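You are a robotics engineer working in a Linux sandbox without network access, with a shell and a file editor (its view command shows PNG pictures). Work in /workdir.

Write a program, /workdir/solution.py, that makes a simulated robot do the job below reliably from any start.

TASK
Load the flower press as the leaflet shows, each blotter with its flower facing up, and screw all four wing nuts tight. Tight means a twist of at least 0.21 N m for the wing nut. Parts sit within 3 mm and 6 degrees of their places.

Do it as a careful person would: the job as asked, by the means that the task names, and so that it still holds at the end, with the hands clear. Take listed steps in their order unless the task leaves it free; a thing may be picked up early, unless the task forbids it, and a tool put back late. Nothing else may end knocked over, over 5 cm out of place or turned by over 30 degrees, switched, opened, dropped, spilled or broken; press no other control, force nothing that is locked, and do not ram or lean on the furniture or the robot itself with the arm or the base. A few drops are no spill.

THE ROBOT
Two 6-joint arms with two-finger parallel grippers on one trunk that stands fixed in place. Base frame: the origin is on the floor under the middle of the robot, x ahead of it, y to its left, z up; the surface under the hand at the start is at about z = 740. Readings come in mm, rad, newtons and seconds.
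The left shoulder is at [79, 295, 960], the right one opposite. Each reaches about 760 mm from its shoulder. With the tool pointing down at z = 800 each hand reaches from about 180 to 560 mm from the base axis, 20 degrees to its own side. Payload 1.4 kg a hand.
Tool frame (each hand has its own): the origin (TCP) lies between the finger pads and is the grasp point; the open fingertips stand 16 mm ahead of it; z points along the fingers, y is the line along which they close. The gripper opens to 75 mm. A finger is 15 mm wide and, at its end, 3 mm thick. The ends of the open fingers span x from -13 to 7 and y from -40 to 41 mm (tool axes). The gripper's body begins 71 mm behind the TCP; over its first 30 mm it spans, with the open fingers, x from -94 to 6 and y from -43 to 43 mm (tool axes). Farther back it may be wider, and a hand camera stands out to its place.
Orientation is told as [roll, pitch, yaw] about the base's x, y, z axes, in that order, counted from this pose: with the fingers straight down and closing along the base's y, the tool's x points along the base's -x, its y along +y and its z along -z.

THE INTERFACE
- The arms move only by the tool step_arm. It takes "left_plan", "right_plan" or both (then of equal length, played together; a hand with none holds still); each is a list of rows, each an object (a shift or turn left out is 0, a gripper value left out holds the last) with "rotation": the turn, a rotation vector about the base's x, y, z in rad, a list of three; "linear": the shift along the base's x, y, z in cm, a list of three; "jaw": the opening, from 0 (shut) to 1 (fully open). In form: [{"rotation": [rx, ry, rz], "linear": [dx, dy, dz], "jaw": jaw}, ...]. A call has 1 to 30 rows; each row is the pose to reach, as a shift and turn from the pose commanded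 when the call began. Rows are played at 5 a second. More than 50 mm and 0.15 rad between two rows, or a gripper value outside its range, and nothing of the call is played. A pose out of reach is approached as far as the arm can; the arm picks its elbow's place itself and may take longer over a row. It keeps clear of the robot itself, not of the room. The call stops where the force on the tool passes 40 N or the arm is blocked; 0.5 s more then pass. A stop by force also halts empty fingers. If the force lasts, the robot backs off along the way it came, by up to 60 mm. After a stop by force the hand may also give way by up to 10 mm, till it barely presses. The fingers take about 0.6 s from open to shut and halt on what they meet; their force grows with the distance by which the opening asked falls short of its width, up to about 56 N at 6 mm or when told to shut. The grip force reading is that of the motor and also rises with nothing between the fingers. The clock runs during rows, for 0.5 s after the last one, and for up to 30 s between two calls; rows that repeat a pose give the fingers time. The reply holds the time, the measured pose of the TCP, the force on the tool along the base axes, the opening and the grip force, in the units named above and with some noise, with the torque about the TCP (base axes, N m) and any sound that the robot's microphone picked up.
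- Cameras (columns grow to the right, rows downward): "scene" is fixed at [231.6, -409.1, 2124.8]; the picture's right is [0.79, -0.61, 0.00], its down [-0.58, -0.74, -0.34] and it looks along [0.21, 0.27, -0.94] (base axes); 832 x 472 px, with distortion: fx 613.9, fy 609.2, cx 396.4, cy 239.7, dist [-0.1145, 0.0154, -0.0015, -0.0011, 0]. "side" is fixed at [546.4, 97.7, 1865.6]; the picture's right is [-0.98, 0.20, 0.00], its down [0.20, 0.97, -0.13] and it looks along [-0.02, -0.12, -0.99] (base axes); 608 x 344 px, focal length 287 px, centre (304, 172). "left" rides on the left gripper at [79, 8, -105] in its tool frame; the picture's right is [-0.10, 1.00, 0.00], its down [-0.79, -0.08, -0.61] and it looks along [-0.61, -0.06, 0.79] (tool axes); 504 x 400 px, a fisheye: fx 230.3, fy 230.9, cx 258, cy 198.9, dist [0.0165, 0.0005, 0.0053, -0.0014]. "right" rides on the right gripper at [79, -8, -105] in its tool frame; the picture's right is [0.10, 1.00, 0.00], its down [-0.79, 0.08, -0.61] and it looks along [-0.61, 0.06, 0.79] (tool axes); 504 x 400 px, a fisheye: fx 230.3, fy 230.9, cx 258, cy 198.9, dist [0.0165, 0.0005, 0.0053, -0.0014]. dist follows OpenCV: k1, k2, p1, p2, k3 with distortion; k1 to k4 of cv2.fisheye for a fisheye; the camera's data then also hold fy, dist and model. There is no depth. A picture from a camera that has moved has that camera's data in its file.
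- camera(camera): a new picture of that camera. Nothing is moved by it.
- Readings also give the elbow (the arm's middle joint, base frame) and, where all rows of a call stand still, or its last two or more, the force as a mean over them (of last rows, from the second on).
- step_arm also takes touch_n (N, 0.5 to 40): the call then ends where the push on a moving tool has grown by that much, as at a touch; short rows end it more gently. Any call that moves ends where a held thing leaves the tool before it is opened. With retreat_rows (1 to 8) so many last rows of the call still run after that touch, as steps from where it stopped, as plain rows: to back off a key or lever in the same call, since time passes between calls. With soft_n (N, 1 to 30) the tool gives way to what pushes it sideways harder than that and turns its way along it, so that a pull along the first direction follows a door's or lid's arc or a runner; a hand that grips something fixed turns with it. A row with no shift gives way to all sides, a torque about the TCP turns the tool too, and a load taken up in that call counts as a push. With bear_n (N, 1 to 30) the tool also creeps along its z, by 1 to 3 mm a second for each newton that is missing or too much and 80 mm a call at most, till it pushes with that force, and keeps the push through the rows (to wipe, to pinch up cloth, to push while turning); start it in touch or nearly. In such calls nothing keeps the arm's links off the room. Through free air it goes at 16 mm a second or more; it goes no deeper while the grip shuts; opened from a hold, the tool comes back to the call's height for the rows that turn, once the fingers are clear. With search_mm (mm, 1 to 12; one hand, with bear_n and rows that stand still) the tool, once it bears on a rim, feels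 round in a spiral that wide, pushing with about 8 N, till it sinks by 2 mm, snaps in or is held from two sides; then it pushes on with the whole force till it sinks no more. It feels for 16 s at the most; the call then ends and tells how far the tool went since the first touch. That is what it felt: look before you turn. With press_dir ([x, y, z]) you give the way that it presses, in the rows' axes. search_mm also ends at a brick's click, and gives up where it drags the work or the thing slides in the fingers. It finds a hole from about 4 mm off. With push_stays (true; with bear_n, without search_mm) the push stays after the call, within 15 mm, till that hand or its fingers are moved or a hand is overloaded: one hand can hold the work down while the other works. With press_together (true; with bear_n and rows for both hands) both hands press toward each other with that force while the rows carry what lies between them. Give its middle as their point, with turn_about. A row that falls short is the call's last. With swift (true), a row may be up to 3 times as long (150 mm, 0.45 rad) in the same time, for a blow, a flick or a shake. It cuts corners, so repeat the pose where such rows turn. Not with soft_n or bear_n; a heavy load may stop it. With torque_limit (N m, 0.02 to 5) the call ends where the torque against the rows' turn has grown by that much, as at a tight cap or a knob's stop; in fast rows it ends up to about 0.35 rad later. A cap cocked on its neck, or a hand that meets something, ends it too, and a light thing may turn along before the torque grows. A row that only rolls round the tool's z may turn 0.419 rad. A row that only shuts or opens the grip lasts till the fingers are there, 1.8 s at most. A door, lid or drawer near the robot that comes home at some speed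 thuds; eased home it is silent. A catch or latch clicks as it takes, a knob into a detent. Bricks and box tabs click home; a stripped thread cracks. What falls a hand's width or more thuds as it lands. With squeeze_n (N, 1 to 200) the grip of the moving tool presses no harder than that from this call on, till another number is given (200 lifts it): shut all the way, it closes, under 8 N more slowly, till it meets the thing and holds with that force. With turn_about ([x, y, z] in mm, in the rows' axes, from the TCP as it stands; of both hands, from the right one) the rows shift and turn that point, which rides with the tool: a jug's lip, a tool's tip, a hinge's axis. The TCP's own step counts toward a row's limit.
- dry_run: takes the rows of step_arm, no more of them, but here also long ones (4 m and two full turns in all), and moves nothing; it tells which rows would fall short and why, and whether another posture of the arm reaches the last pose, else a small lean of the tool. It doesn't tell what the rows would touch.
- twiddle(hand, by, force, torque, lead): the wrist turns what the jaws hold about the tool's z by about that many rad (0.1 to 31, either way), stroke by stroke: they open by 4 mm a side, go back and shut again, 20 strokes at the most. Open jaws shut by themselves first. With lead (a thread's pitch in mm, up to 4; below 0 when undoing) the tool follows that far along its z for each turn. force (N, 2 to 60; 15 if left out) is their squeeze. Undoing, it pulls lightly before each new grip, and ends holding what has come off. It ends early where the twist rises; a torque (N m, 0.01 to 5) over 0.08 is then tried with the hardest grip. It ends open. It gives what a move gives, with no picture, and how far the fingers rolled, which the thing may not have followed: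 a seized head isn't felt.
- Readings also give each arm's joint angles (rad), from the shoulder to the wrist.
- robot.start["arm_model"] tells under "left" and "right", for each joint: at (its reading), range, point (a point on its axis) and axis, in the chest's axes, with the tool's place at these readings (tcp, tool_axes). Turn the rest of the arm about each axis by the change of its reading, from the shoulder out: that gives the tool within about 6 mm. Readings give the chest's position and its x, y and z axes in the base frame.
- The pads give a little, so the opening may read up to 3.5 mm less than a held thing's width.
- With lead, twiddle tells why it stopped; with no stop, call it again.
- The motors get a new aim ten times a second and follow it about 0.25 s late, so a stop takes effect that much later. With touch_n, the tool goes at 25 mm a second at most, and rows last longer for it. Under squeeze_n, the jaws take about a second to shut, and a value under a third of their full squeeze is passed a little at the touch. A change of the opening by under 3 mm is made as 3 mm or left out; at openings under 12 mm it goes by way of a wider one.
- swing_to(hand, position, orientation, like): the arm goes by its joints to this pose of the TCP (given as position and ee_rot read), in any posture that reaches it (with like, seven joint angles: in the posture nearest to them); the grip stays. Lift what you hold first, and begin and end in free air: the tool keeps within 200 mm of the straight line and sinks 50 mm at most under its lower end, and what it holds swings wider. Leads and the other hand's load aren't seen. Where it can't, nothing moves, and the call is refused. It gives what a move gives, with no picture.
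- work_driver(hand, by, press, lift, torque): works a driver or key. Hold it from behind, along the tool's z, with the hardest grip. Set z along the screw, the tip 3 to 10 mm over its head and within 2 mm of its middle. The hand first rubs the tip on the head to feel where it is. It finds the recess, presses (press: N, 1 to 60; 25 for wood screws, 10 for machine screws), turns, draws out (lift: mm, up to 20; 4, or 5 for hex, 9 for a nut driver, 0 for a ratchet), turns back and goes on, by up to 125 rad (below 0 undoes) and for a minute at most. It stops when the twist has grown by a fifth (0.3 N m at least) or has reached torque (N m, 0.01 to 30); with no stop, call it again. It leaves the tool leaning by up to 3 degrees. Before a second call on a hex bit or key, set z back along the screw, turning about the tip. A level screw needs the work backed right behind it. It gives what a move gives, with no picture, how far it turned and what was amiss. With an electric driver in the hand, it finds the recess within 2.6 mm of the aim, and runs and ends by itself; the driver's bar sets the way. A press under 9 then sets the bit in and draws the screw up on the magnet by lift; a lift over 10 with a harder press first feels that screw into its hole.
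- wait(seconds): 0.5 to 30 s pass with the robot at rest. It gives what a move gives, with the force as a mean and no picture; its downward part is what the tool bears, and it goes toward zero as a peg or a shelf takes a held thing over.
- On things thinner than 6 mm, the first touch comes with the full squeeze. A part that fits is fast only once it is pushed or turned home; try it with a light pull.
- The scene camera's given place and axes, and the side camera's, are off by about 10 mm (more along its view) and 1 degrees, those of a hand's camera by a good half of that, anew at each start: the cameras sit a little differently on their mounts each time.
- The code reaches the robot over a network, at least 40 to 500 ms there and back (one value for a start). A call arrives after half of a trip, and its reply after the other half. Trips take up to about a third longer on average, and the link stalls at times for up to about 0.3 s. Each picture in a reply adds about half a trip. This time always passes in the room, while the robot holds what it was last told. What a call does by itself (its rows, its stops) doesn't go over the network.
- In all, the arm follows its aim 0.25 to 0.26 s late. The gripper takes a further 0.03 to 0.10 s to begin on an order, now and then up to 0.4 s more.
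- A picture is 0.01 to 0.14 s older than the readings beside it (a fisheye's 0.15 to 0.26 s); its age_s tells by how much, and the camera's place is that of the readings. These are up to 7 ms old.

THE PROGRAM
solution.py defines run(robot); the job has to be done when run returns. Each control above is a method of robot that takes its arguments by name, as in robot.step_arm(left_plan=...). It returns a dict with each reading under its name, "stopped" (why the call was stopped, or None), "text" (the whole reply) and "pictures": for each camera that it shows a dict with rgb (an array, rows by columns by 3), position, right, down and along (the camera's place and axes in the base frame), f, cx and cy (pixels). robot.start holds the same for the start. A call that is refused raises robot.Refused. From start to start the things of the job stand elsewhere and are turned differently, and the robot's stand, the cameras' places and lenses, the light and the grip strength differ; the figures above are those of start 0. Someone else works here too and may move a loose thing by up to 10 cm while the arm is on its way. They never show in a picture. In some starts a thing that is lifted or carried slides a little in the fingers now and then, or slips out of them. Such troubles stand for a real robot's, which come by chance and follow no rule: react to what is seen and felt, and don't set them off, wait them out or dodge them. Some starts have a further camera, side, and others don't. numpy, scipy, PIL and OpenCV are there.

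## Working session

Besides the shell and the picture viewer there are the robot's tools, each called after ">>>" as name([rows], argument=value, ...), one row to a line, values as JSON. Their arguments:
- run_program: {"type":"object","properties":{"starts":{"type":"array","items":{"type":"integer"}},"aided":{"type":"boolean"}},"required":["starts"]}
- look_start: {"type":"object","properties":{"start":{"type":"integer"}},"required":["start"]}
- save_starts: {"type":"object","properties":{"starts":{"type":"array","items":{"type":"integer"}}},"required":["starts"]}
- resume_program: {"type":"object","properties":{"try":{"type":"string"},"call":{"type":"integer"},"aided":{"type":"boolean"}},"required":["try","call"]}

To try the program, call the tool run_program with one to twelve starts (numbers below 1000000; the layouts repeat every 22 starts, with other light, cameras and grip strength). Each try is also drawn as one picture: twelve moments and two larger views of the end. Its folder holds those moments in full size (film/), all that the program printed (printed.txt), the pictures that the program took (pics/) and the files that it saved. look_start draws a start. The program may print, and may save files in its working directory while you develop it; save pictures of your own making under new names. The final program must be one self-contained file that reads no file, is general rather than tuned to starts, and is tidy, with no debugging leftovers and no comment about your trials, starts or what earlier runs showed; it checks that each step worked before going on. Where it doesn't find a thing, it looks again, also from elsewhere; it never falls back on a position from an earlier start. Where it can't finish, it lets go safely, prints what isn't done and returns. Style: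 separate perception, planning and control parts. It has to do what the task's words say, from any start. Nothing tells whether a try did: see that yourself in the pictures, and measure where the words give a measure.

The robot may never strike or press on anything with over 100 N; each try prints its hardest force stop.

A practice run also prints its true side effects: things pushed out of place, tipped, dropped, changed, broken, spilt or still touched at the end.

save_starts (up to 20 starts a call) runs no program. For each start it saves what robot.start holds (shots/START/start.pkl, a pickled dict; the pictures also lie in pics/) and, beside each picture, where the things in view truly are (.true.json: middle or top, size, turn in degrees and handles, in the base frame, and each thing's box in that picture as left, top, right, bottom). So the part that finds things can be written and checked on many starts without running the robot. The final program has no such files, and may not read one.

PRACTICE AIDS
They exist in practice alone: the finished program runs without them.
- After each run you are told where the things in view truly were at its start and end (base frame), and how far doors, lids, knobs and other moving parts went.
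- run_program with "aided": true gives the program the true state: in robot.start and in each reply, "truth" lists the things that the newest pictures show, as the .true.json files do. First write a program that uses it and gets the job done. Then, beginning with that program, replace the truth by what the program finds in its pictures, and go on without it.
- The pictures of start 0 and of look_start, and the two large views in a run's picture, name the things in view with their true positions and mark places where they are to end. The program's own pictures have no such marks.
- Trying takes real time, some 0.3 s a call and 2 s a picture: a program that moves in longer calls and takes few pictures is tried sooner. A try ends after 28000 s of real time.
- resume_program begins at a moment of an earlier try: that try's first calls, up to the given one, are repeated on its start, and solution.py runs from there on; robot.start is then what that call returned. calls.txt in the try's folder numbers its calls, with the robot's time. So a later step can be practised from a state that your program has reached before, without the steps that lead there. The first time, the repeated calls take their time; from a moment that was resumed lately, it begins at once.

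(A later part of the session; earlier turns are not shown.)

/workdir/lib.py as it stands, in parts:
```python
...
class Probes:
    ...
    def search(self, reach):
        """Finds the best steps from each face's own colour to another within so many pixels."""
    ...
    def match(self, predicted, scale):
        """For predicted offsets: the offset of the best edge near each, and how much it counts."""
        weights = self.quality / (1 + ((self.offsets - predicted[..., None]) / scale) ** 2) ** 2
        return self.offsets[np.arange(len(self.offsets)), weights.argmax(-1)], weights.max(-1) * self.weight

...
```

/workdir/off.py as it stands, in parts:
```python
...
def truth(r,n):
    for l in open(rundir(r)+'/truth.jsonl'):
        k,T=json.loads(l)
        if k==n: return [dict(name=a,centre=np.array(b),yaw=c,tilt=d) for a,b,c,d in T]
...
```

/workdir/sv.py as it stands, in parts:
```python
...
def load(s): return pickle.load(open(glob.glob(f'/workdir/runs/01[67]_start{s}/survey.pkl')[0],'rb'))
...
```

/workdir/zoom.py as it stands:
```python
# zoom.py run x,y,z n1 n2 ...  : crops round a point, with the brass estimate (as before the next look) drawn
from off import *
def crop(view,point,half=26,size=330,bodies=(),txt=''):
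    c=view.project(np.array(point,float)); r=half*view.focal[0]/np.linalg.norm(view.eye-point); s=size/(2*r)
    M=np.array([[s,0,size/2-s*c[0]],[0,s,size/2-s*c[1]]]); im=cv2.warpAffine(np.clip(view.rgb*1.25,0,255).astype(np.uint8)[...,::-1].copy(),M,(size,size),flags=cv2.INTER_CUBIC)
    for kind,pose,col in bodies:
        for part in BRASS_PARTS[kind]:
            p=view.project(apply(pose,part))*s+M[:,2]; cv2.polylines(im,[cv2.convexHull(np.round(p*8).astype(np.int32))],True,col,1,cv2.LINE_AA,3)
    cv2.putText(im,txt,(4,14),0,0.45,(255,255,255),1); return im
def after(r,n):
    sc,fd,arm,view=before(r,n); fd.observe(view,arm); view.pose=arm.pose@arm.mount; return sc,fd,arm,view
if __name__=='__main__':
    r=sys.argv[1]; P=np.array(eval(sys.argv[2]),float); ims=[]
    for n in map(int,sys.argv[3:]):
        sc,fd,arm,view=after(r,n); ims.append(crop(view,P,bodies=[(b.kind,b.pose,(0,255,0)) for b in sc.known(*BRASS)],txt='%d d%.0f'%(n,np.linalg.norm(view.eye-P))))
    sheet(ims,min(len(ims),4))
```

```bash
cd /workdir; cat src/p6*.py
```

```text
# ======================================================================================
# Control: looking round, moving parts and turning nuts
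# ======================================================================================

class Scout:
    """Takes the hands' cameras to where things can be seen."""

    SEARCH_POINTS = grid([520.0, 610.0, 420.0, 300.0], np.arange(-480, 481, 120.0), TABLE_Z).reshape(-1, 3)

    def __init__(self, finder, crew):
        self.finder, self.scene, self.crew = finder, finder.scene, crew

    def look_at(self, point, distance, seek=INVENTORY, swing=0.0, arm=None):
        """Looks at the point with this arm, or else the nearer; the hand, or None if there is no such viewpoint."""
        for arm in [arm] if arm else sorted(self.scene.arms.values(), key=lambda other: abs(other.points[0, 1] - point[1])):
            pose = viewpoint(arm, np.asarray(point, float), distance, swing)
            if pose is not None:
                hand = self.crew.call(arm)
                hand.travel(pose, opening=FULL_OPENING)
                hand.look(seek)
                return hand
        return None

    def calibrate(self, hand):
        """Calibrates a hand's camera, before other backgrounds too if the fingers stand out badly."""
        fits, nominal = [], hand.arm.mount
        for x, y, pitch in ((460, 250, 0.25), (420, 350, 0.45), (270, 330, 0.0)):
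            hand.arm.mount = nominal
            hand.travel(tool_pose([x, y * hand.arm.side, 900], 0, pitch))
            fits.append((hand.calibrate_camera(), hand.arm.mount))
            if fits[-1][0] > 0.52:
                break
        hand.arm.mount = max(fits, key=lambda fit: fit[0])[1]

    def survey(self):
        """Each hand finds its tray; both find the base, which ties their estimates together; then come the parts."""
        scene, finder = self.scene, self.finder
        for hand in self.crew.hands:
            if hand.arm not in finder.found_by.values():
                self.calibrate(self.crew.call(hand.arm))
            for x, y in ((470, 320), (470, 220), (420, 400), (540, 320), (400, 250)):
                if not any(finder.found_by[tray] is hand.arm for tray in scene.known("tray")):
                    self.look_at([x, y * hand.arm.side, TABLE_Z], 230, ("tray",) + PLATES, arm=hand.arm)
        if scene.missing("tray"):
            raise Setback("a tray isn't to be seen")
        lane = np.mean([apply(tray.pose, [0, -TRAY_Y, 0]) for tray in scene.known("tray")], axis=0)
        arms = sorted(scene.arms.values(), key=lambda arm: -abs(arm.points[0, 1] - lane[1]))
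        for (back, distance), arm in itertools.product(((30, 190), (60, 150), (110, 200), (0, 220), (180, 200)), arms):
            if not finder.linked and not (scene.base.found and finder.found_by[scene.base] is arm):
                hand = self.look_at((scene.base.position if scene.base.found else lane) - [back, 0, 0], distance, ["base"], arm=arm)
                if hand and scene.base.found and finder.found_by[scene.base] is not arm:
                    finder.link(hand.view, arm)
        if not finder.linked:
            raise Setback("the base isn't to be seen by both hands")
        for tray in scene.known("tray"):
            for x in (-70, 40):
                self.look_at(apply(tray.pose, [x, SMALL_PARTS_Y, 0]), 130)

    def find(self, kind, count=1):
        """Looks round, first where such things were last seen, until so many loose ones are known."""
        if len(self.scene.loose(kind)) >= count:
            return
        hints = [body.position * [1, 1, 0] + UP * TABLE_Z for body in self.scene.missing(kind) if body in self.finder.found_by]
        hints += [apply(tray.pose, [x, SMALL_PARTS_Y, 0]) for tray in self.scene.known("tray") for x in (70, -40) if kind in BRASS]
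        nearest = hints[0] if hints else np.array([500.0, 0.0, TABLE_Z])
        points = hints + sorted(self.SEARCH_POINTS, key=lambda point: np.linalg.norm(point - nearest))
        for swing, point in itertools.product((0.0, 0.7, -0.7), points):
            self.look_at(point, 135 if kind in BRASS else 190, swing=swing)
            if len(self.scene.loose(kind)) >= count:
                return
        raise Setback(f"no {kind} is to be seen")

    def inspect(self, body):
        """Settles from several close views what a stray brass thing is and how it lies."""
        spot, sightings = apply(body.pose, body.points.mean(0)), []
        for other in self.scene.loose(*BRASS):
            if np.linalg.norm(other.position - body.position) < 12:
                self.scene.lose(other)
        for swing in (0.9, -0.9, 0.0):
            hand = self.look_at(spot, 85, (), swing) or self.look_at(spot, 110, (), swing / 2)
            if hand:
                sightings.append((hand.view, self.finder.brass_evidence(hand.view, hand.arm)))
                arm = hand.arm
        if not (sightings and self.finder.adopt(sightings, arm, spot, body)):
            raise Setback(f"the {body.kind} isn't where it was seen")


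class Handler:
    """Picks parts up, threads them onto the studs or puts them down, and slides the base."""

    def __init__(self, finder, crew):
        self.finder, self.scene, self.crew = finder, finder.scene, crew
        self.failed = []

    def _see(self, hand, *bodies, seek=()):
        """Looks, once more if need be, and insists that the bodies are where they are thought to be."""
        for _ in range(2):
            hand.look(seek)
            doubtful = [body for body in bodies if not self.finder.borne_out(body)]
            if not doubtful:
                return
        if doubtful[0].carrier is None:
            self.scene.lose(doubtful[0])
        raise Setback(f"the {doubtful[0].kind} isn't where it should be")

    def pick(self, grasp):
        hand, body, planned = self.crew.call(grasp.arm), grasp.body, grasp.pose
        self.failed.append(planned)

        def follow(distance, angle):
            """Moves the grasp along with the body's estimate, unless that has changed by more than this."""
            earlier = grasp.pose
            change = twist_between(earlier, grasp.follow())
            if np.linalg.norm(change[:3]) > distance or np.linalg.norm(change[3:]) > angle or hand.arm.room(grasp.pose) < 0:
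                raise Setback(f"the {body.kind} lies otherwise than planned for")
            if grasp.go_deep(self.scene.relief(body), 1) < 0.04:
                raise Setback(f"there is no room to take the {body.kind}")
            return grasp.pose

        tolerance = min(grasp.slack / 5, 1.8 if body.kind in PLATES else 1.3)
        hand.travel(raised(planned, 60), opening=grasp.opening)
        self._see(hand, body, seek=INVENTORY)
        hand.descend(raised(follow(25, 0.45), 30), 10.0)
        self._see(hand, body)
        hand.settle(raised(follow(10, 0.3), 14), 2 * tolerance)
        hand.settle(grasp.pose, tolerance, touch=grasp.grounded)
        hand.look()
        if np.abs(follow(6, 0.35)[:3, 3] - hand.pose[:3, 3]).max() > 1.4 * tolerance:
            if hand.settle(grasp.pose, tolerance, touch=grasp.grounded) > 3.5:
                raise Setback(f"the fingers don't get round the {body.kind}")
        hand.set_opening(0, SQUEEZE.get(body.kind, 10.0))
        if not grasp.suits(hand.arm.opening):
            self.scene.loosen(body, spread(3, 0.2, 0.002, 0.1))
            raise Setback(f"the fingers didn't get hold of the {body.kind}")
        self._take(hand, grasp)
        hand.glide([raised(hand.commanded, height) for height in (0, 0, 12, 32)], [1.0, 1.0, 3.0, 10.0])
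        if body.kind in BRASS and not lies_over(body):
            hand.set_opening(0, FIRM_SQUEEZE[body.kind])
        if lies_over(body):
            hand.look()
        else:
            self._see(hand, body)
        self.failed.clear()

    def _take(self, hand, grasp):
        """Enters the body as held, centred between the pads and squared to them."""
        body, middle, closing = grasp.body, grasp.line[:3, 3], hand.pose[:3, 1]
        axis = body.pose[:3, 2] if grasp.by_hub else grasp.line[:3, 1]
        pose = swung(body.pose, middle, np.cross(axis, closing) * np.sign(axis @ closing) * (body.kind != "washer"))
        pose = shifted(pose, closing * ((hand.pose[:3, 3] - middle) @ closing))
        loose = 4.0 if lies_over(body) else 1.0
        self.scene.reset(body, pose, np.array([1.0, 0.5, 0.6, 0.02, 0.03, 0.03]) * loose, hand.arm)

    def thread(self, hand, seat):
        """Brings the held part over its studs, finds them, slides it down and lets it go."""
        scene, body, base = self.scene, hand.held, self.scene.base
        holes = holes_of(body.kind)
        entry = raised(seat, STUD_TOP + underside(body.kind) - seat[2, 3])

        def goal(height):
            return base.pose @ raised(entry, height) @ inverse(body.local)

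        def gaps():
            """Looks; how far the holes are beside their studs' tips, and how high over them."""
            self._see(hand, body, base)
            if hand.arm.room(goal(0), goal(25)) < 0 or abs(np.arcsin(goal(0)[2, 0])) > PITCHES[-1] + 0.1:
                raise Setback(f"the {body.kind} has turned in the fingers")
            offsets = apply(inverse(base.pose) @ body.pose, holes) - apply(entry, holes)
            return np.linalg.norm(offsets[:, :2], axis=1).max(), offsets[:, 2].max()

        scene.loosen(base, spread(1.0, 0, 0, 0.01))
        hand.travel(goal(32), speed=28.0)
        scene.loosen(body, spread(0.4, 0.4, 0.01, 0.01))
        gaps()
        hand.descend(goal(11), 7.0)
        gaps()
        misses = 0
        for attempt in range(18):
            aim = base.pose[:3, :3] @ (0.45 * np.sqrt(max(misses - 1, 0)) * np.array([np.cos(2.4 * misses), np.sin(2.4 * misses), 0]))
            hand.descend(shifted(goal(3), aim), 3.0)
            if gaps()[0] > 1.0 + np.linalg.norm(aim) + 0.1 * attempt:
                continue
            hand.descend(shifted(goal(-9), aim), 3.0, may_touch=True)
            beside, height = gaps()
            if beside < 2.5 and height > -3.5:
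                if body.kind in BRASS and height > -2.5:
                    scene.impose_height(body, holes[0], base.position[2] + STUD_TOP - 0.3, 0.4)
                hand.stir(4.0)
                beside, height = gaps()
            if beside < 2.5 and height < -3.5:
                return self._let_slide(hand, body, seat, goal, gaps)
            misses += 1
        raise Setback(f"the {body.kind} doesn't find its studs")

    def _let_slide(self, hand, body, seat, goal, gaps):
        """Lowers a threaded part till the fingertips are just over what lies below, or a nut meets the thread."""
        scene = self.scene
        tips = apply(inverse(body.local), hand_points(round(hand.arm.opening), round(hand.arm.opening))[0])
        below = max(-tips[:, 2].min() - underside(body.kind), 0.0)
        height = -11.0 if body.kind == "nut" else seat[2, 3] - underside(body.kind) - STUD_TOP + below + 1.5
        if height < -9:
            hand.glide([nudged(hand.reading_for(goal(height)), hand.lag)], 5.0)
            if body.kind != "nut" and gaps()[1] > height + 4:
                hand.stir(3.0)
        if body.kind == "nut":
            local = inverse(scene.base.pose) @ body.pose
            seat = level_pose(*seat[:2, 3], local[2, 3], yaw_of(local))
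        hand.set_opening(min(hand.arm.opening / body.squash + 12, FULL_OPENING))
        body.squash = 1.0
        scene.reset(body, scene.base.pose @ seat, spread(0.4, 1.0, 0.005, 0.1 if body.kind == "nut" else 0.005), scene.base)
        hand.shift(TRAVEL_Z - 20 - hand.pose[2, 3])
        try:
            self._see(hand, body)
        except Setback:
            scene.lose(body)
            raise

    def put_down(self, hand, near, reserved):
        body = hand.held
        goal = plan_putting_down(self.scene, hand.arm, body, near, reserved)
        if goal is None:
            raise Setback(f"there is no free place for the {body.kind}")
        hand.travel(raised(goal, 45), speed=28.0)
        hand.look()
        hand.descend(raised(goal, 12), 8.0)
        hand.descend(raised(goal, -2), 3.0, may_touch=True)
        hand.set_opening(min(hand.arm.opening / body.squash + 14, FULL_OPENING))
        rest = level_pose(*body.position[:2], TABLE_Z + underside(body.kind), heading_of(body.pose))
        self.scene.lose(body)
        self.scene.sight(body, hand.arm, rest, spread(3, 0.2, 0.002, 0.1))
        hand.shift(50)

    def slide_base(self, poses):
        """Slides the base along the poses, with the fingers spread inside it."""
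        scene, base = self.scene, self.scene.base
        plan = plan_base_grip(scene, poses)
        if plan is None:
            raise Setback("no hand reaches the base")
        arm, local, (entering, holding) = plan
        hand = self.crew.call(arm)
        hand.travel(raised(base.pose @ local, 65), opening=entering)
        self._see(hand, base, seek=INVENTORY)
        hand.descend(raised(base.pose @ local, 32), 10.0)
        self._see(hand, base)
        if np.linalg.norm(base.position - poses[0][:3, 3]) > 15:
            raise Setback("the base stands otherwise than planned for")
        if hand.settle(base.pose @ local, 2.0, 7.0) > 5:
            raise Setback("the fingers don't get into the base")
        hand.set_opening(holding)
        scene.reset(base, base.pose, spread(1.5, 1, 0.01, 0.02), arm)
        try:
            for stretch in [poses[first:first + 6] for first in range(1, len(poses), 6)]:
                hand.move(*(pose @ local for pose in stretch), speed=12.0)
                scene.loosen(base, spread(1.5, 1, 0.01, 0.03))
                scene.unsettle(arm, 1.0)
                hand.look()
            rest = np.clip(poses[-1][:3, 3] - base.position, -20, 20) * [1, 1, 0]
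            hand.glide([shifted(hand.commanded, rest)], 6.0)
            hand.glide([hand.reading], 6.0)
        finally:
            hand.set_opening(entering)
            pose = level_pose(*base.position[:2], TABLE_Z, yaw_of(base.pose))
            scene.sight(base, arm, pose, spread(3, 0, 0, 0.03))
            hand.shift(70)
        self._see(hand, base, seek=INVENTORY)


class Screwer:
    """Runs wing nuts down by their wing tips, and tightens them with the pads across the hub."""

    SEATING_TORQUE, TIGHT_TORQUE, LEAST_TORQUE = 0.12, 0.33, 0.26
    PRESS, STEP = 32.0, 0.07

    def __init__(self, finder, crew):
        self.finder, self.scene, self.crew = finder, finder.scene, crew

    def _axis(self, nut):
        """The top of the nut's hub, taken to be on its stud."""
        x, y, z = nut.local[:3, 3]
        return apply(self.scene.base.pose, [np.sign(x) * HOLE_X, np.sign(y) * STUD_Y, z])

    def _grip_pose(self, nut, yaw):
        """The upright tool with its fingertips beside the upper part of the hub."""
        return tool_pose(self._axis(nut) - 5 * UP, yaw) @ make_pose([1.5, 0, -FINGER_REACH])

    def _see(self, hand, nut, turned=0.0):
        """Looks at the nut after the hand may have turned it by so much."""
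        scene = self.scene
        scene.reset(nut, make_pose(self._axis(nut), turn(UP * (yaw_of(nut.pose) + turned))),
                    spread(0.15, 0.5, 0.003, 0.1), scene.base)
        scene.loosen(scene.base, spread(0.7, 0, 0, 0.015))
        for _ in range(2):
            hand.look()
            if self.finder.borne_out(scene.base) and (self.finder.borne_out(nut) or self.finder.find_wings(hand.view, hand.arm, nut)):
                return
        raise Setback("the nut isn't to be seen on its stud")

    def _approach(self, nut, offset, opening):
        """Brings the better hand round the nut, closing at this angle to its wings; the hand and its range of yaws."""
        arm, (low, high) = turning_arm(self.scene, np.sign(nut.local[1::-1, 3]))
        if high - low < 2.0:
            raise Setback("no hand can turn the nut where the base stands")
        hand = self.crew.call(arm)

        def goal(height):
            return raised(self._grip_pose(nut, self._first_yaw(nut, offset, high)), height)

        hand.travel(goal(40), opening=opening)
        self._see(hand, nut)
        hand.travel(goal(30))
        hand.descend(goal(18), 6.0)
        self._see(hand, nut)
        hand.settle(self._grip_pose(nut, heading_of(hand.pose) + wrap(heading_of(goal(0)) - heading_of(hand.pose), np.pi)), 1.2)
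        return hand, low, high

    @staticmethod
    def _first_yaw(nut, offset, high):
        """The highest yaw in range at which the pads close at this angle to the wings."""
        return high - (high - yaw_of(nut.pose) - offset) % np.pi

    def _sweep(self, hand, nut, angle, sink=0.0, **options):
        """Turns the hand about the stud, aiming off in height as on a descent."""
        start = heading_of(hand.pose)
        yaws = start + angle * np.linspace(0, 1, int(abs(angle) / 0.33) + 2)[1:]
        commands = [raised(hand.reading_for(self._grip_pose(nut, yaw)), hand.lag[2] - sink) for yaw in yaws]
        return hand.play(commands + commands[-1:], swift=True, **options)

    def run_down(self, nut, seat):
        """Turns the nut by half turns until it bears on its washer."""
        hand, low, high = self._approach(nut, 0.0, 46.0)
        for stroke in range(26):
            hand.set_opening(0, SQUEEZE["nut"])
            start, gripped = heading_of(hand.pose), hand.arm.opening > 24
            angle = -min(np.pi, start - low) if gripped else 0.0
            free = self._sweep(hand, nut, angle, 4.0 if stroke < 3 else 0.0, torque_limit=self.SEATING_TORQUE)
            turned = heading_of(hand.pose) - start
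            hand.set_opening(46.0)
            nut.restore(nut.local, np.r_[UP * turned / (2 * np.pi), np.zeros(3)])
            self._see(hand, nut, turned)
            if not free and nut.local[2, 3] < seat[2, 3] + 2.0:
                return hand.shift(30)
            self._sweep(hand, nut, self._first_yaw(nut, 0.0, high) - heading_of(hand.pose))
            hand.lag[2] += np.clip(0.7 * (self._grip_pose(nut, 0)[2, 3] - hand.pose[2, 3]), -2, 2)
        raise Setback("the nut doesn't come down on its washer")

    def _turn_in_place(self, hand, nut, angle):
        """Swings the command slowly about the stud, whatever it presses with."""
        pivot = hand.commanded[:3, 3] + self._axis(nut) - hand.pose[:3, 3]
        axis = hand.reading[:3, :3] @ hand.pose[:3, :3].T @ UP
        hand.glide([swung(hand.commanded, pivot, axis * angle)], 5.0, self.STEP / 2, hold=2)

    def tighten(self, nut):
        """Turns the nut until it resists with the tight torque. Pressing on it keeps the base from turning along."""
        for _ in range(8):
            hand, low, _ = self._approach(nut, np.pi / 2 + 2 * self.STEP, 34.0)
            self._turn_in_place(hand, nut, -2 * self.STEP)
            friction, base_yaw = hand.twist_torque, yaw_of(self.scene.base.pose)
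            hand.set_opening(0)
            if not 8 < hand.arm.opening < 16:
                raise Setback("the pads don't lie on the nut's hub")
            hand.shift(-self.PRESS, 8.0)
            start, torque, slipped = heading_of(hand.pose), 0.0, False
            while torque < self.TIGHT_TORQUE and not slipped and heading_of(hand.pose) > low + self.STEP:
                self._turn_in_place(hand, nut, -self.STEP)
                torque = hand.twist_torque - friction
                if torque > 0.22:
                    self.scene.loosen(self.scene.base, spread(1.5, 0, 0, 0.03))
                    self.scene.loosen(nut, spread(0, 0.1, 0, 0.07))
                    hand.look()
                    slipped = abs(wrap(yaw_of(self.scene.base.pose) - base_yaw)) > 0.08
            self._turn_in_place(hand, nut, self.STEP)
            hand.shift(self.PRESS, 8.0)
            hand.set_opening(34.0)
            hand.shift(30)
            self._see(hand, nut)
            if torque >= (self.LEAST_TORQUE if slipped else self.TIGHT_TORQUE):
                return
        raise Setback("the nut doesn't come tight")
```

```bash
cd /workdir; cat harness.py stub.sh x2.py tr.py build.py; ls runs | tail -30; cat runs/026_start7/printed.txt | tail -20
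```

```text
"""dev harness: trace, snapshots, checkpoints. solution.py = stub that calls harness.run"""
import sys, os, pickle, time, traceback, json
sys.path.insert(0,'/workdir')
import lib
from dev import *
TR=None; R=None; JOB=None; CFG={}
def log(*a):
    TR.write('#%d '%R.n+' '.join(str(x) for x in a)+'\n'); TR.flush()
def where():
    return '>'.join(f.name for f in traceback.extract_stack() if f.filename.endswith('lib.py') and f.name not in('run','carry_out','look','play','glide','<lambda>','_see'))
def ints(v): return '['+','.join('%.0f'%x for x in v)+']'
def f1(v): return '['+','.join('%.1f'%x for x in np.ravel(v))+']'
class Rec:
    def __init__(self,robot):
        self.r=robot; self.start=robot.start; self.Refused=robot.Refused; self.n=0; self.last=robot.start; self.lastpic={}; self.clock=0
    def __reduce__(self): return (int,())
    def __getattr__(self,k):
        f=getattr(self.r,k)
        def g(**kw):
            try: rep=f(**kw)
            except self.Refused as e:
                self.n+=1; log('REFUSED',e,where()); raise
            self.n+=1; self.clock=rep.get('clock',self.clock)
            if k=='camera': self.lastpic=rep; return rep
            self.last=rep
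            extra=[l for l in rep['text'].split('\n') if not l.startswith(('left','right','chest','clock','head'))]
            h='left' if 'left_plan' in kw else 'right'
            log('   mv',h[0],len(kw.get(h+'_plan',[])),f1(rep[h+'_position']),'w%.1f'%rep[h+'_width'],'F',ints(rep[h+'_force']),'T%.2f'%rep[h+'_torque'][2],where(),*(['!!',rep.get('stopped'),extra] if extra or rep.get('stopped') else []))
            return rep
        return g
ABS=[]
_abs=Scene.absorb
def absorb(self,view,arm,bodies,*a):
    r=_abs(self,view,arm,bodies,*a); c='a' if len(bodies)>len(self.riding_on(self.base)) or not bodies else bodies[0].kind[0]; ABS.append((c.upper() if r>=(a[0] if a else .4) else c)+('%d'%(r*100) if c=='a' else '')); return r
Scene.absorb=absorb
def light(sc):
    ix={m:i for i,m in enumerate(sc.members)}
    return sc.covariance[np.triu_indices(len(sc.covariance))],[{k:(ix.get(v) if k=='carrier' else v) for k,v in vars(m).items() if k not in('boxes','edges','parts','points') or isinstance(m,Arm)} for m in sc.members]
_look=Hand.look
def look(self,seek=()):
    sc=self.scene; before=set(sc.known()); t=time.process_time()
    pickle.dump(light(sc),open('c/l%04d.pkl'%(R.n+1),'wb')); ref=min(sc.known() or [self],key=lambda b:np.linalg.norm(b.pose[:3,3]-self.pose[:3,3])+1e3*(b is self.held)); p0=inverse(ref.pose)@self.pose; del ABS[:]
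    _look(self,seek)
    inn=twist_between(p0,inverse(ref.pose)@self.pose)
    now=set(sc.known()); truth=R.lastpic.get('truth')
    s='look %s %s'%(self.name[0],where())+''.join(' +'+b.kind+ints(b.position) for b in now-before)+''.join(' -'+b.kind+ints(b.position) for b in before-now)
    s+=' | '+' '.join('%s%.2f'%(b.kind[:3],b.support) for b in sc.known() if b.seen>10 and (b.support<0.5 or b is sc.base or b is self.held))
    b=self.held
    if b is not None: s+=' | held '+f1(b.local[:3,3])
    if b is not None and b is not sc.base and sc.base.found and np.linalg.norm(b.position-sc.base.position)<130:
        loc=inverse(sc.base.pose)@b.pose; s+=' rel '+f1(loc[:3,3])+' lean%.0f'%np.degrees(lean_of(loc))
        if truth:
            tb=versus(sc.base,truth); tt=versus(b,truth)
            if tb and tt:
                B=level_pose(*(np.array(tb[0]['centre'])-[0,0,34]),np.radians(tb[0]['yaw'])); B=B@level_pose(0,0,0,np.pi/2*round(wrap(yaw_of(sc.base.pose)-yaw_of(B))/(np.pi/2)))
                s+=' true '+f1(apply(inverse(B),tt[0]['centre']))+' tilt%.0f'%tt[0]['tilt']
    log(s,'inn%.1f/%.1f'%(np.linalg.norm(inn[:3]),57.3*np.linalg.norm(inn[3:])),''.join(ABS),'%.1fs'%(time.process_time()-t))
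    self.view.blockers=sc.blockers(); im=draw(self.view,sc.known(),1.5); cv2.putText(im,'%d %s'%(R.n,where()[-50:]),(6,20),0,0.55,(255,255,255),2)
    cv2.imwrite('s/%04d.jpg'%R.n,im,[cv2.IMWRITE_JPEG_QUALITY,85])
    if truth: open('truth.jsonl','a').write(json.dumps([R.n,[(t['name'],t['centre'],t['yaw'],t['tilt']) for t in truth]])+'\n')
Hand.look=look
_desc=Hand.descend
def desc(self,goal,*a,**k):
    l0=self.lag.copy(); z0=self.pose[2,3]; _desc(self,goal,*a,**k); log('   desc',self.name[0],'from %.0f'%(z0-goal[2,3]),'miss',f1(twist_between(goal,self.pose)*[1,1,1,57.3,57.3,57.3]),'used',f1(l0[:3]),'lag',f1(twist_between(self.reading,self.commanded)[:3]))
Hand.descend=desc
_si=Setback.__init__
def sinit(self,*a): _si(self,*a); log('SETBACK',*a,where())
Setback.__init__=sinit
_pick=Handler.pick
def pick(self,g):
    log('PICK',g.body.kind,ints(g.body.position),'lean%.0f'%np.degrees(lean_of(g.body.pose)),'L' if g.arm is self.scene.arms['left'] else 'R','pitch%.2f along%d depth%.1f slack%d width%.1f padx%.1f head%.2f'%(g.pitch,g.along,g.depth,g.slack,g.width,g.pad_x,heading_of(g.pose)))
    return _pick(self,g)
Handler.pick=pick
_cal=Hand.calibrate_camera
def cal(self):
    n=self.arm.mount; s=_cal(self); log('CAL',self.name,'%.2f'%s,f1(twist_between(n,self.arm.mount)*[1,1,1,57.3,57.3,57.3])); return s
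Hand.calibrate_camera=cal
class Stop(BaseException): pass
class Steps(list):
    def pop(self,i):
        r=list.pop(self,i); checkpoint(); return r
def checkpoint():
    j=JOB
    if not j.to_do: return
    views=[h.view for h in j.crew.hands]; tr=j.troubles; j.troubles=None
    for h in j.crew.hands: h.view=None
    pickle.dump((R.n,j),open('c/%04d.pkl'%R.n,'wb')); j.troubles=tr
    for h,v in zip(j.crew.hands,views): h.view=v
    log('STEP',j.to_do[0][0],'t=%d'%R.clock)
    if CFG.get('stop') and CFG['stop'] in j.to_do[0][0]: raise Stop()
def run(robot,**cfg):
    global TR,R,JOB
    CFG.update(cfg); os.makedirs('s',exist_ok=True); os.makedirs('c',exist_ok=True)
    TR=open('trace.txt','w'); R=Rec(robot); t0=time.time()
    if cfg.get('resume'):
        R.n,JOB=pickle.load(open('/workdir/runs/'+cfg['resume']+'.pkl','rb')); JOB.troubles=(Setback,robot.Refused)
        for h in JOB.crew.hands: h.robot=R; h.take_in(robot.start)
    else:
        JOB=Job(R); JOB.to_do=Steps(JOB.to_do)
    if cfg.get('tries'): JOB.TRIES=cfg['tries']
    try:
        if cfg.get('script'): cfg['script'](JOB,R,log)
        else: JOB.carry_out()
        del JOB.to_do[1:]; JOB.finish()
    except Stop: print('stopped on purpose')
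    except Exception: print(traceback.format_exc()[-1200:]); log('CRASH',traceback.format_exc())
    print('calls',R.n,'clock %d real %d'%(R.clock,time.time()-t0))
#!/bin/bash
# usage: stub.sh "resume='021_start7/c/0100',stop='washer'"
cd /workdir && python build.py && cat > solution.py <<F
import os, sys
os.environ['OMP_NUM_THREADS']='1'
sys.path.insert(0,'/workdir')
import harness
def run(robot): harness.run(robot,$1)
F
python -c "import harness"
from dev import *
def righting(job):
    sc=job.scene
    for _ in range(14):
        job._bring_base(); job.scout.find('nut',4)
        todo=[b for b in sc.loose('nut') if not job.finder.is_settled(b)]
        if todo: job.scout.inspect(todo[0]); continue
        todo=[b for b in sc.loose('nut') if lies_over(b)]
        if not todo: return
        job._set_aside(todo[0])
    raise Setback('too long')
def script(job,R,log):
    job.to_do.insert(1,('right nuts',functools.partial(righting,job)))
    job.carry_out()
# tr.py run a b [filter]: compact trace
import sys,glob,re
f=glob.glob('/workdir/runs/'+sys.argv[1]+'*')[0]+'/trace.txt'; a,b=int(sys.argv[2]),int(sys.argv[3]); flt=sys.argv[4] if len(sys.argv)>4 else None
for l in open(f):
    m=re.match(r'#(\d+) ',l)
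    if not m or not a<=int(m[1])<=b or (flt and not re.search(flt,l)): continue
    l=re.sub(r'\S*>(\w+>\w+)',r'\1',l); l=re.sub(r' +',' ',l); l=re.sub(r' [\d.]+s$','',l.rstrip()); l=re.sub(r'; the commanded pose.*','',l); l=l.replace('-0.0','0').replace('.0,',',').replace('.0]',']')
    print(l[1:210])
import glob,sys
def source(pattern='p*'): return ''.join(open(f).read() for f in sorted(glob.glob(f'/workdir/src/{pattern}.py')))
if __name__=='__main__':
    s=source()
    open('/workdir/lib.py','w').write(s)
    if len(sys.argv)>1:
        extra=''.join('\n\n'+open(f).read() for f in sys.argv[1:] if f!='final')
        open('/workdir/solution.py','w').write(s.rstrip()+'\n'+extra)
016_start5
016_start7
016_start9
017_start13
017_start14
017_start15
017_start16
017_start17
017_start18
017_start19
017_start21
018_start17
019_start6
020_start6
021_start7
021_start8
022_start6
022_start8
023_start6
023_start8
024_start1
024_start20
024_start7
024_start8
026_start0
026_start11
026_start13
026_start2
026_start4
026_start7
While trying to put the left pink on: the right hand stopped in row 11 (right hand): the held thing left the tool.
While trying to put the left board on: the board isn't where it should be.
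The press is loaded and all four wing nuts are tight.
calls 1285 clock 2383 real 6723
```

>>> look_start(start=13)

```text
clock: 0.0
left_position: [347.7, 309.2, 962.6]
left_ee_rot: [0.002, 0.0, -0.005]
left_force: [-0.2, 0.3, -0.5]
left_torque: [-0.04, 0.02, -0.01]
left_width: 74.9
left_grasp_force: 0.1
left_joint angles: [-0.026, 0.23, 0.0, 1.637, 1.276, 1.573, -0.031]
left_elbow: [140.1, 302.1, 1217.0]
right_position: [294.2, -412.8, 960.7]
right_ee_rot: [-0.014, -0.002, -0.002]
right_force: [-0.3, 0.1, 0.2]
right_torque: [0.0, 0.05, 0.02]
right_width: 74.9
right_grasp_force: 0.0
right_joint angles: [-0.379, 0.103, 0.0, 1.792, 1.239, 1.583, -0.377]
right_elbow: [104.1, -317.1, 1223.0]
chest position: [-0.0, -0.1, 960.0]
chest axes: [[1.0, 0.0, 0.0], [0.0, 1.0, 0.0], [0.0, 0.0, 1.0]]
pictures: runs/027_start13/pics/000_scene.png, runs/027_start13/pics/000_right.png, runs/027_start13/pics/000_left.png, runs/027_start13/pics/000_side.png
```

View /workdir/runs/027_start13/pics/000_scene.png

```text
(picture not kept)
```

```bash
cd /workdir; grep STEP runs/026_start7/trace.txt; python tr.py 026_start7 854 930
```

```text
#37 STEP right nuts t=77
#57 STEP put the left felt on t=113
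#83 STEP put the right felt on t=164
#106 STEP put the left pink on t=205
#143 STEP put the right blue on t=273
#168 STEP put the left felt on t=323
#202 STEP put the right felt on t=389
#228 STEP put the left yellow on t=434
#253 STEP put the right purple on t=481
#278 STEP put the left board on t=524
#333 STEP put the right board on t=625
#357 STEP put the far left washer on t=670
#386 STEP put the near left washer on t=720
#413 STEP put the far right washer on t=765
#436 STEP put the near right washer on t=806
#463 STEP put the far left nut on t=854
#489 STEP run the far left nut down t=899
#561 STEP put the near left nut on t=1049
#585 STEP run the near left nut down t=1091
#658 STEP put the far right nut on t=1246
#683 STEP run the far right nut down t=1288
#756 STEP put the near right nut on t=1443
#782 STEP run the near right nut down t=1486
#854 STEP tighten the far left nut t=1633
#890 STEP tighten the near left nut t=1697
#945 STEP tighten the far right nut t=1791
#1030 STEP tighten the near right nut t=1937
#1131 STEP retighten the far left nut t=2109
#1196 STEP retighten the near left nut t=2226
#1218 STEP retighten the far right nut t=2265
#1240 STEP retighten the near right nut t=2308
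#1262 STEP slide the press back t=2343
854 mv r 6 [280.1,-50,842.8] w45.5 F [0,-0,-1] T0.01 run_down>shift
854 STEP tighten the far left nut t=1633
855 mv r 22 [303.2,-372.9,927.5] w45.5 F [1,-0,-0] T03 travel>move
856 mv l 23 [394.6,45.9,858.3] w33.6 F [-2,2,-0] T0.02 travel>move
857 look l tighten>_approach | bas0.49 fel0.00 boa0.43 nut0.29 nut0.49 inn0.8/1.5 A56
858 mv l 4 [394.3,45.9,848.7] w33.6 F [-1,0,0] T0.03 travel>move
859 mv l 6 [394.3,44.8,834.5] w33.6 F [-1,0,1] T0.01 _approach>descend
859 desc l from 14 miss [1.2,0.4,-0.3,0,-0.3,0.3] used [-0.7,-0.4,-2.8] lag [-2,-0.8,-2.5]
860 look l tighten>_approach | bas0.48 fel0.01 boa0.48 nut0.19 nut0.36 inn0.4/0.2 A55
861 mv l 8 [393.8,43.6,817] w33.6 F [0,1,-0] T0.00 settle>descend
861 desc l from 18 miss [1,-0.4,0.3,0.2,-0.1,0] used [-2,-0.8,-2.5] lag [-3,-0.5,-2.9]
862 mv l 7 [392.7,43.7,812.5] w33.6 F [2,-1,-1] T0.00 tighten>_turn_in_place
863 mv l 2 [398.3,44.7,818] w11.7 F [4,-1,0] T0.02 tighten>set_opening
864 mv l 7 [398.3,44.2,816] w11.7 F [4,-3,14] T0.00 tighten>shift
865 mv l 4 [398.3,43.9,816] w11.7 F [-0,1,13] T0.05 tighten>_turn_in_place
866 mv l 4 [398.6,43.8,816] w11.7 F [-1,1,12] T0.05 tighten>_turn_in_place
867 mv l 5 [399,43.7,816.3] w11.7 F [-2,2,13] T0.09 tighten>_turn_in_place
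868 mv l 4 [399.4,43.4,816.2] w11.7 F [-2,-0,14] T0.10 tighten>_turn_in_place
869 mv l 5 [400.1,43.7,815.9] w11.7 F [-1,-0,13] T0.10 tighten>_turn_in_place
870 mv l 5 [400.7,43.7,815.9] w11.5 F [-0,-1,14] T06 tighten>_turn_in_place
871 mv l 5 [400.6,42.8,815.8] w11.3 F [-1,0,14] T02 tighten>_turn_in_place
872 mv l 4 [401,42.5,815.8] w11.0 F [-1,1,13] T0.08 tighten>_turn_in_place
873 mv l 5 [401.1,42.2,815.7] w11.0 F [-1,0,14] T0.14 tighten>_turn_in_place
874 mv l 5 [401.4,41.9,815.6] w11.0 F [-3,1,12] T0.13 tighten>_turn_in_place
875 mv l 5 [401.4,41.5,815.8] w11.0 F [-3,3,14] T0.16 tighten>_turn_in_place
876 mv l 4 [401.5,40.7,815.8] w11.0 F [-2,1,12] T0.18 tighten>_turn_in_place
877 mv l 5 [401.9,40.8,815.6] w11.0 F [-3,2,13] T0.13 tighten>_turn_in_place
878 mv l 5 [401.9,40.2,815.7] w11.3 F [-3,1,13] T0.25 tighten>_turn_in_place
879 look l _tighten>tighten | bas0.28 fel0.01 pin0.01 boa0.16 boa0.46 nut0.50 nut0.10 nut0.49 inn6.8/2.6 A41a43A41b
880 mv l 4 [402.1,39.9,815.6] w11.0 F [-1,0,13] T0.28 tighten>_turn_in_place
881 look l _tighten>tighten | bas0.30 fel0.01 pin0.01 boa0.18 nut0.49 nut0.09 nut0.46 inn0.6/0.1 A43a43A43b
882 mv l 5 [402.3,39.4,815.5] w11.0 F [-2,1,13] T0.28 tighten>_turn_in_place
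883 look l _tighten>tighten | bas0.30 pin0.01 boa0.18 nut0.07 inn0.3/0.1 A44a45A44b
884 mv l 5 [402.8,39.1,815.5] w11.0 F [-2,1,15] T0.34 tighten>_turn_in_place
885 look l _tighten>tighten | bas0.32 pin0.01 boa0.17 nut0.05 inn0.7/0.2 A46a47A46B
886 mv l 5 [402.8,39.4,815.5] w11.0 F [-3,2,14] T04 tighten>_turn_in_place
887 mv l 7 [401.3,40.1,817.2] w11.0 F [-2,5,0] T0.00 tighten>shift
888 mv l 2 [395.7,36.6,814.7] w34.0 F [-0,2,1] T0.00 tighten>set_opening
889 mv l 6 [394,37.8,840.9] w34.0 F [0,0,0] T0.00 tighten>shift
890 look l _tighten>tighten | bas0.36 pin0.01 boa0.18 nut0.14 nut0.49 inn1.1/0.6 A46a47A46B
890 STEP tighten the near left nut t=1697
891 mv l 17 [284.4,45,856.2] w34.0 F [1,-0,-1] T02 travel>move
892 look l tighten>_approach | bas0.46 fel0.02 boa0.44 nut0.32 nut0.48 inn0.9/0.3 A53
893 mv l 4 [283,45.4,849.9] w34.0 F [0,0,0] T02 travel>move
894 mv l 6 [280.6,44.2,835.2] w34.0 F [1,1,2] T01 _approach>descend
894 desc l from 14 miss [-1.9,-0.3,-0.3,0.2,-0.3,-0.1] used [-2.6,-0.6,-2.7] lag [-0.7,-0.3,-2.4]
895 look l tighten>_approach | bas0.45 fel0.02 boa0.48 nut0.36 nut0.34 inn0.5/0.8 A51
896 mv l 8 [282,43.1,817.1] w34.0 F [-1,1,1] T0.00 settle>descend
896 desc l from 18 miss [-0.4,-1.1,-0.5,0.4,0.3,0] used [-0.7,-0.3,-2.4] lag [-0.5,0.5,-1.9]
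897 mv l 7 [283.2,43.5,814.1] w34.0 F [2,-1,-1] T01 tighten>_turn_in_place
898 mv l 2 [282.6,43.5,814.1] w11.7 F [1,-2,-1] T0.07 tighten>set_opening
899 mv l 7 [283,43.6,812.5] w11.7 F [0,-2,18] T0.00 tighten>shift
900 mv l 4 [283.1,43.6,812.4] w11.7 F [-1,-0,18] T0.06 tighten>_turn_in_place
901 mv l 4 [283.5,43.6,812.4] w11.7 F [-2,2,17] T0.07 tighten>_turn_in_place
902 mv l 4 [283.3,43.3,812.6] w11.7 F [-1,-2,18] T01 tighten>_turn_in_place
903 mv l 4 [283.3,43.1,812.6] w11.7 F [-2,0,17] T0.06 tighten>_turn_in_place
904 mv l 5 [283.5,42.9,812.6] w11.7 F [-2,-0,17] T0.06 tighten>_turn_in_place
905 mv l 4 [283.6,42.8,812.6] w11.7 F [-3,-0,17] T0.06 tighten>_turn_in_place
906 mv l 4 [283.7,42.7,812.6] w11.7 F [-2,-1,19] T0.09 tighten>_turn_in_place
907 mv l 5 [283.7,42.5,812.7] w11.7 F [-2,-2,18] T01 tighten>_turn_in_place
908 mv l 4 [283.7,42.4,812.7] w11.7 F [-3,-1,18] T0.05 tighten>_turn_in_place
909 mv l 4 [283.8,42.4,812.8] w11.7 F [-3,-1,17] T0.07 tighten>_turn_in_place
910 mv l 4 [283.8,42.1,812.7] w11.7 F [-3,1,18] T0.05 tighten>_turn_in_place
911 mv l 4 [283.9,42,812.7] w11.7 F [-3,1,20] T0.03 tighten>_turn_in_place
912 mv l 4 [283.9,41.9,812.8] w11.7 F [-5,1,19] T0.04 tighten>_turn_in_place
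913 mv l 5 [283.6,41.8,812.9] w11.7 F [-5,2,19] T0.04 tighten>_turn_in_place
914 mv l 4 [283.5,41.6,812.9] w11.7 F [-5,1,19] T0.03 tighten>_turn_in_place
915 mv l 4 [283.4,41.6,812.9] w11.7 F [-5,-0,20] T0.10 tighten>_turn_in_place
916 mv l 4 [283.4,41.4,813] w11.7 F [-6,0,21] T0.07 tighten>_turn_in_place
917 mv l 4 [283.4,41.1,812.9] w11.7 F [-7,2,20] T0.09 tighten>_turn_in_place
918 mv l 5 [283.4,40.9,812.9] w11.7 F [-6,2,21] T0.02 tighten>_turn_in_place
919 mv l 4 [283.4,41.1,812.9] w11.7 F [-6,3,20] T03 tighten>_turn_in_place
920 mv l 7 [284.1,41.6,815.1] w11.5 F [-1,-1,1] T0.00 tighten>shift
921 mv l 2 [283.8,41.7,815.5] w33.6 F [0,-1,0] T0.04 tighten>set_opening
922 mv l 6 [284.4,42.7,843.6] w33.6 F [-0,1,-1] T0.03 tighten>shift
923 look l _tighten>tighten | bas0.47 boa0.18 nut0.49 nut0.13 inn1.0/0.7 A47a47A47
924 mv l 30 [281.4,43.6,856.3] w33.6 F [-1,1,0] T04 travel>move
925 mv l 2 [281.4,43.5,856.3] w33.6 F [-1,1,-0] T0.00 travel>move
926 look l tighten>_approach | bas0.56 fel0.20 yel0.07 boa0.37 nut0.46 inn0.9/0.1 A59
927 mv l 4 [282.3,43.6,846] w33.6 F [0,-0,1] T05 travel>move
928 mv l 6 [281.6,43,833.4] w33.6 F [0,-0,-0] T02 _approach>descend
928 desc l from 12 miss [0.1,-1.2,-0.7,0.4,0.6,0] used [-0.6,0.2,-2.1] lag [-0.7,1.3,-1.4]
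929 look l tighten>_approach | bas0.58 fel0.20 yel0.07 boa0.30 nut0.45 inn0.3/0.5 A61
930 mv l 8 [281.1,44.8,816.3] w33.6 F [-0,0,1] T0.02 settle>descend
930 desc l from 17 miss [-0.3,0.7,0.1,0.1,0,0] used [-0.7,1.3,-1.4] lag [-0.4,0.6,-1.5]
```

```bash
cd /workdir; sed -i "s/l=l.replace('-0.0','0')/l=re.sub(r'-0\\\\.0\\\\b','0',l); l=l/" tr.py; cat tr.py | tail -3; python - <<'E'
import re
seq=[];cur=[]
for l in open('runs/026_start7/trace.txt'):
    m=re.match(r'#(\d+) ',l)
    if not m or int(m[1])<854: continue
    if 'STEP' in l: print(l.strip()); continue
    m=re.search(r'mv . \d+ \[(.*?),(.*?),(.*?)\] w(\S+) F \[(.*?)\] T(\S+) (\S+)',l)
    if not m: continue
    if 'tighten>_turn_in_place' in m[7] and float(m[4])<20: cur.append((m[3],m[5].split(',')[2],int(round(float(m[6])*100))))
    elif cur: print('  z',cur[0][0],cur[-1][0],'Fz',cur[0][1],cur[-1][1],' '.join(str(c[2]) for c in cur)); cur=[]
E
python - <<'E'
import json
last=None
for l in open('/workdir/runs/026_start7/truth.jsonl'):
    n,t=json.loads(l)
    if n<850: continue
    s=[(c,y) for name,c,y,tl in t if 'nut' in name]
    b=[(c[2]) for name,c,y,tl in t if 'board' in name]
    if n in (857,890,892,923,926,945,947,975,978,1003,1030,1032,1131,1133,1196,1198,1218,1240,1262,1264) : print(n,s,b)
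E
```

```text
    if not m or not a<=int(m[1])<=b or (flt and not re.search(flt,l)): continue
    l=re.sub(r'\S*>(\w+>\w+)',r'\1',l); l=re.sub(r' +',' ',l); l=re.sub(r' [\d.]+s$','',l.rstrip()); l=re.sub(r'; the commanded pose.*','',l); l=re.sub(r'-0\.0\b','0',l); l=l.replace('.0,',',').replace('.0]',']')
    print(l[1:210])
#854 STEP tighten the far left nut t=1633
  z 816.0 815.5 Fz 13 14 5 5 9 10 10 -6 -2 8 14 13 16 18 13 25 28 28 34 -4
#890 STEP tighten the near left nut t=1697
  z 812.4 812.9 Fz 18 20 6 7 -1 6 6 6 9 -1 5 7 5 3 4 4 3 10 7 9 2 -3
  z 813.2 811.7 Fz 18 18 9 0 -1 -9 15 51 3
#945 STEP tighten the far right nut t=1791
  z 812.6 808.8 Fz 12 9 8 7 15 13 9 3 6 6 7 8 11 7 7 4 4 7 2 6 10 11 12 7 5 5 4 2 0 0 4 3 9 0 6 0 3 3 2 3 4 5 9 5 5 2 12 5 -12
  z 814.0 814.2 Fz 13 13 17 11 4 -3 4 36 -6
#1030 STEP tighten the near right nut t=1937
  z 814.4 809.8 Fz 18 16 7 8 4 10 6 7 11 12 11 2 -2 5 3 8 7 5 10 6 9 4 4 11 10 9 3 10 2 6 4 3 4 4 4 10 6 3 6 8 1 5 0 0 3 -11
  z 811.5 813.5 Fz 19 18 11 14 12 7 11 4 8 3 5 1 7 5 8 9 4 8 14 7 10 11 10 7 10 22 71 26
#1131 STEP retighten the far left nut t=2109
  z 812.3 812.5 Fz 13 14 8 7 1 -9 10 2 6 5 4 6 -1 7 6 1 3 7 8 6 4 4 5 6 5 5 7 7 1 8 12 12 15 6 7 8 4 7 5 9 6 8 8 6 7 7 8 4 5 15 59 13
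#1196 STEP retighten the near left nut t=2226
  z 813.3 811.9 Fz 18 17 9 3 1 -2 24 45 4
#1218 STEP retighten the far right nut t=2265
  z 813.0 813.1 Fz 13 13 12 10 -2 -1 21 62 26
#1240 STEP retighten the near right nut t=2308
  z 816.0 814.6 Fz 18 15 10 6 -5 -4 23 57 23
#1262 STEP slide the press back t=2343
857 [([394.0, 50.0, 803.0], -79.0)] [788.0, 788.0]
890 [([400.0, 47.0, 803.0], -125.0)] [788.0, 788.0]
892 [([400.0, 47.0, 803.0], -125.0)] [788.0, 788.0]
923 [([400.0, 47.0, 803.0], -125.0)] [788.0, 788.0]
926 [([400.0, 47.0, 803.0], -125.0)] [788.0, 788.0]
945 [([400.0, 47.0, 803.0], -125.0)] [788.0, 788.0]
1030 [([401.0, 40.0, 803.0], -126.0)] [788.0, 788.0]
1032 [([401.0, 40.0, 803.0], -126.0)] [788.0, 788.0]
1131 [([402.0, 39.0, 803.0], -126.0)] [788.0, 788.0]
1196 [([402.0, 40.0, 803.0], 60.0)] [788.0, 788.0]
1218 [([402.0, 40.0, 803.0], 59.0)] [788.0, 788.0]
1240 [([402.0, 40.0, 803.0], 59.0)] [788.0, 788.0]
1262 [([402.0, 40.0, 803.0], 59.0)] [788.0, 788.0]
1264 [([402.0, 40.0, 803.0], 59.0)] [788.0, 788.0]
```

```bash
cd /workdir; cat k6.py; cat k5.py; cat dev.py; cat ed.py; python -c "
import json
for s in (13,35,0,22):
    d=json.load(open(f'shots/{s}/pics/000_scene.true.json')) if __import__('os').path.exists(f'shots/{s}/pics/000_scene.true.json') else None
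    print(s, d and [ (t['name'],t.get('centre') or t.get('middle')) for t in (d if isinstance(d,list) else d.get('things',[])) if 'nut' in t['name'] or 'tray' in t['name']])
"; ls shots/13 shots/13/pics
```

```text
# grasps for inspected nuts with the plates taken away
from zoom import *
for r,g in (('026_start0',[56,58,60]),('026_start0',[108,110,112]),('026_start2',[68,70,72]),('026_start2',[75,77,79]),('026_start2',[98,100,102]),('026_start4',[75,77,79]),('026_start4',[81,83,85]),('026_start11',[48,50,52]),('026_start11',[100,102,104]),('026_start11',[106,108,110]),('026_start13',[61,63,65]),('026_start13',[67,69,71])):
    S=[]
    for n in g:
        sc,fd,arm,view=after(r,n); S.append((view,fd.brass_evidence(view,arm)))
    for a in sc.arms.values(): a.side=np.sign(a.points[0,1])
    aim=arm.pose[:3,3]+arm.pose[:3,2]*85; b=min(sc.missing('nut'),key=lambda b:np.linalg.norm(b.position-aim))
    fd.adopt(S,arm,apply(b.pose,b.points.mean(0)),b)
    for p in sc.loose(*PLATES,'washer'): sc.lose(p)
    t=time.time(); G=grasps_of(sc,b); print(r[9:],b.position.round(),'lean %.0f roll %.0f'%(np.degrees(lean_of(b.pose)),np.degrees(np.arcsin(b.pose[2,1]))),len(G),'%.1fs'%(time.time()-t))
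    for x in [next((x for x in G if x.by_hub==h),None) for h in ((G[0].by_hub,not G[0].by_hub) if G else ())]:
        if x: print('     ',G.index(x),'hub' if x.by_hub else 'wing','L' if x.arm.side>0 else 'R','pitch %.2f head %.2f depth %.1f hold %.1f gr %d slack %d width %.1f tips %.1f unrest %.2f'%(x.pitch,heading_of(x.pose),x.depth,x.hold(),x.grounded,x.slack,x.width,fingertip_height(x.pose),x.unrest_left()))
# all inspections of a run, redone offline
from zoom import *
import re
ims=[]
for r in sys.argv[1].split(','):
    L=[l for l in open(rundir(r)+'/trace.txt') if ' look ' in l]; groups=[]; cur=[]
    for l in L:
        if 'inspect>look_at' in l: cur.append(int(l.split()[0][1:]))
        else: cur=[]
        if len(cur)==3: groups.append(cur); cur=[]
    for g in groups[:int(sys.argv[2])]:
        S=[]
        for n in g:
            sc,fd,arm,view=after(r,n); S.append((view,fd.brass_evidence(view,arm)))
        aim=arm.pose[:3,3]+arm.pose[:3,2]*85; b=min(sc.missing('nut'),key=lambda b:np.linalg.norm(b.position-aim),default=None)
        if b is None: continue
        spot=apply(b.pose,b.points.mean(0)); t=time.time(); ok=fd.adopt(S,arm,spot,b); sh=fd.identify(S,b.position,True)[0]
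        print(r,g,ok,'%.2f'%sh,b.position.round(),'lean %.0f roll %.0f sup %.2f'%(np.degrees(lean_of(b.pose)),np.degrees(np.arcsin(b.pose[2,1])),b.support),'%.1fs'%(time.time()-t))
        for (v,_),n in zip(S,g): ims.append(crop(v,spot,half=24,size=170,bodies=[('nut',b.pose,(0,255,0))],txt=r[9:]+':%d'%n))
sheet(ims,9)
import lib
from lib import *
import common as C, pickle
np.set_printoptions(precision=2,suppress=True,linewidth=200)
def draw(view,bodies,s=2.0):
    im=cv2.resize(np.clip(view.rgb,0,255).astype(np.uint8)[...,::-1],None,fx=s,fy=s,interpolation=cv2.INTER_CUBIC)
    p=lay_probes(view,bodies)
    if p is not None:
        ws=p.search(5).match(np.zeros(len(p.points)),1.5)[1]
        for u,w in zip(p.pixels,ws/p.weight):
            cv2.circle(im,tuple((((u+.5)*s-.5)*8).round().astype(int).tolist()),7,(0,255,0) if w>0.4 else (0,200,255) if w>0.12 else (0,0,255),-1,cv2.LINE_AA,3)
    return im
def sheet(ims,n,name='v/a.png'):
    ims=list(ims)
    while len(ims)%n: ims.append(ims[0]*0)
    cv2.imwrite('/workdir/'+name,np.vstack([np.hstack(ims[i:i+n]) for i in range(0,len(ims),n)]))
def kind_of(t):
    n=t['name']
    for k in ('felt','board','yellow','pink','purple','blue','washer','nut','base'):
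        if k in n: return k
def centre_of(b): return apply(b.pose,[0,0,34]) if b.kind=='base' else b.position
def versus(b,truth):
    T=[t for t in truth if kind_of(t)==b.kind]
    if not T: return None
    t=min(T,key=lambda t:np.linalg.norm(t['centre']-centre_of(b))); return t,centre_of(b)-t['centre']
def sub(f,a,b):
    f=[g for g in __import__('glob').glob('/workdir/src/*.py') if g.split('/')[-1].split('_')[0]==f][0] if len(f)<4 else f
    s=open(f).read(); assert s.count(a)==1,(f,a[:70],s.count(a)); open(f,'w').write(s.replace(a,b))
13 [('wing nut', [478.0, 224.0, 753.0]), ('wing nut', [598.0, 224.0, 753.0]), ('wing nut', [435.0, -23.0, 746.0])]
35 [('wing nut', [478.0, 224.0, 753.0]), ('wing nut', [598.0, 224.0, 753.0]), ('wing nut', [435.0, -23.0, 746.0])]
0 [('wing nut', [478.0, 124.0, 753.0])]
22 [('wing nut', [478.0, 124.0, 753.0])]
shots/13:
pics
start.pkl

shots/13/pics:
000_left.json
000_left.png
000_left.true.json
000_right.json
000_right.png
000_right.true.json
000_scene.json
000_scene.png
000_scene.true.json
000_side.json
000_side.png
000_side.true.json
```

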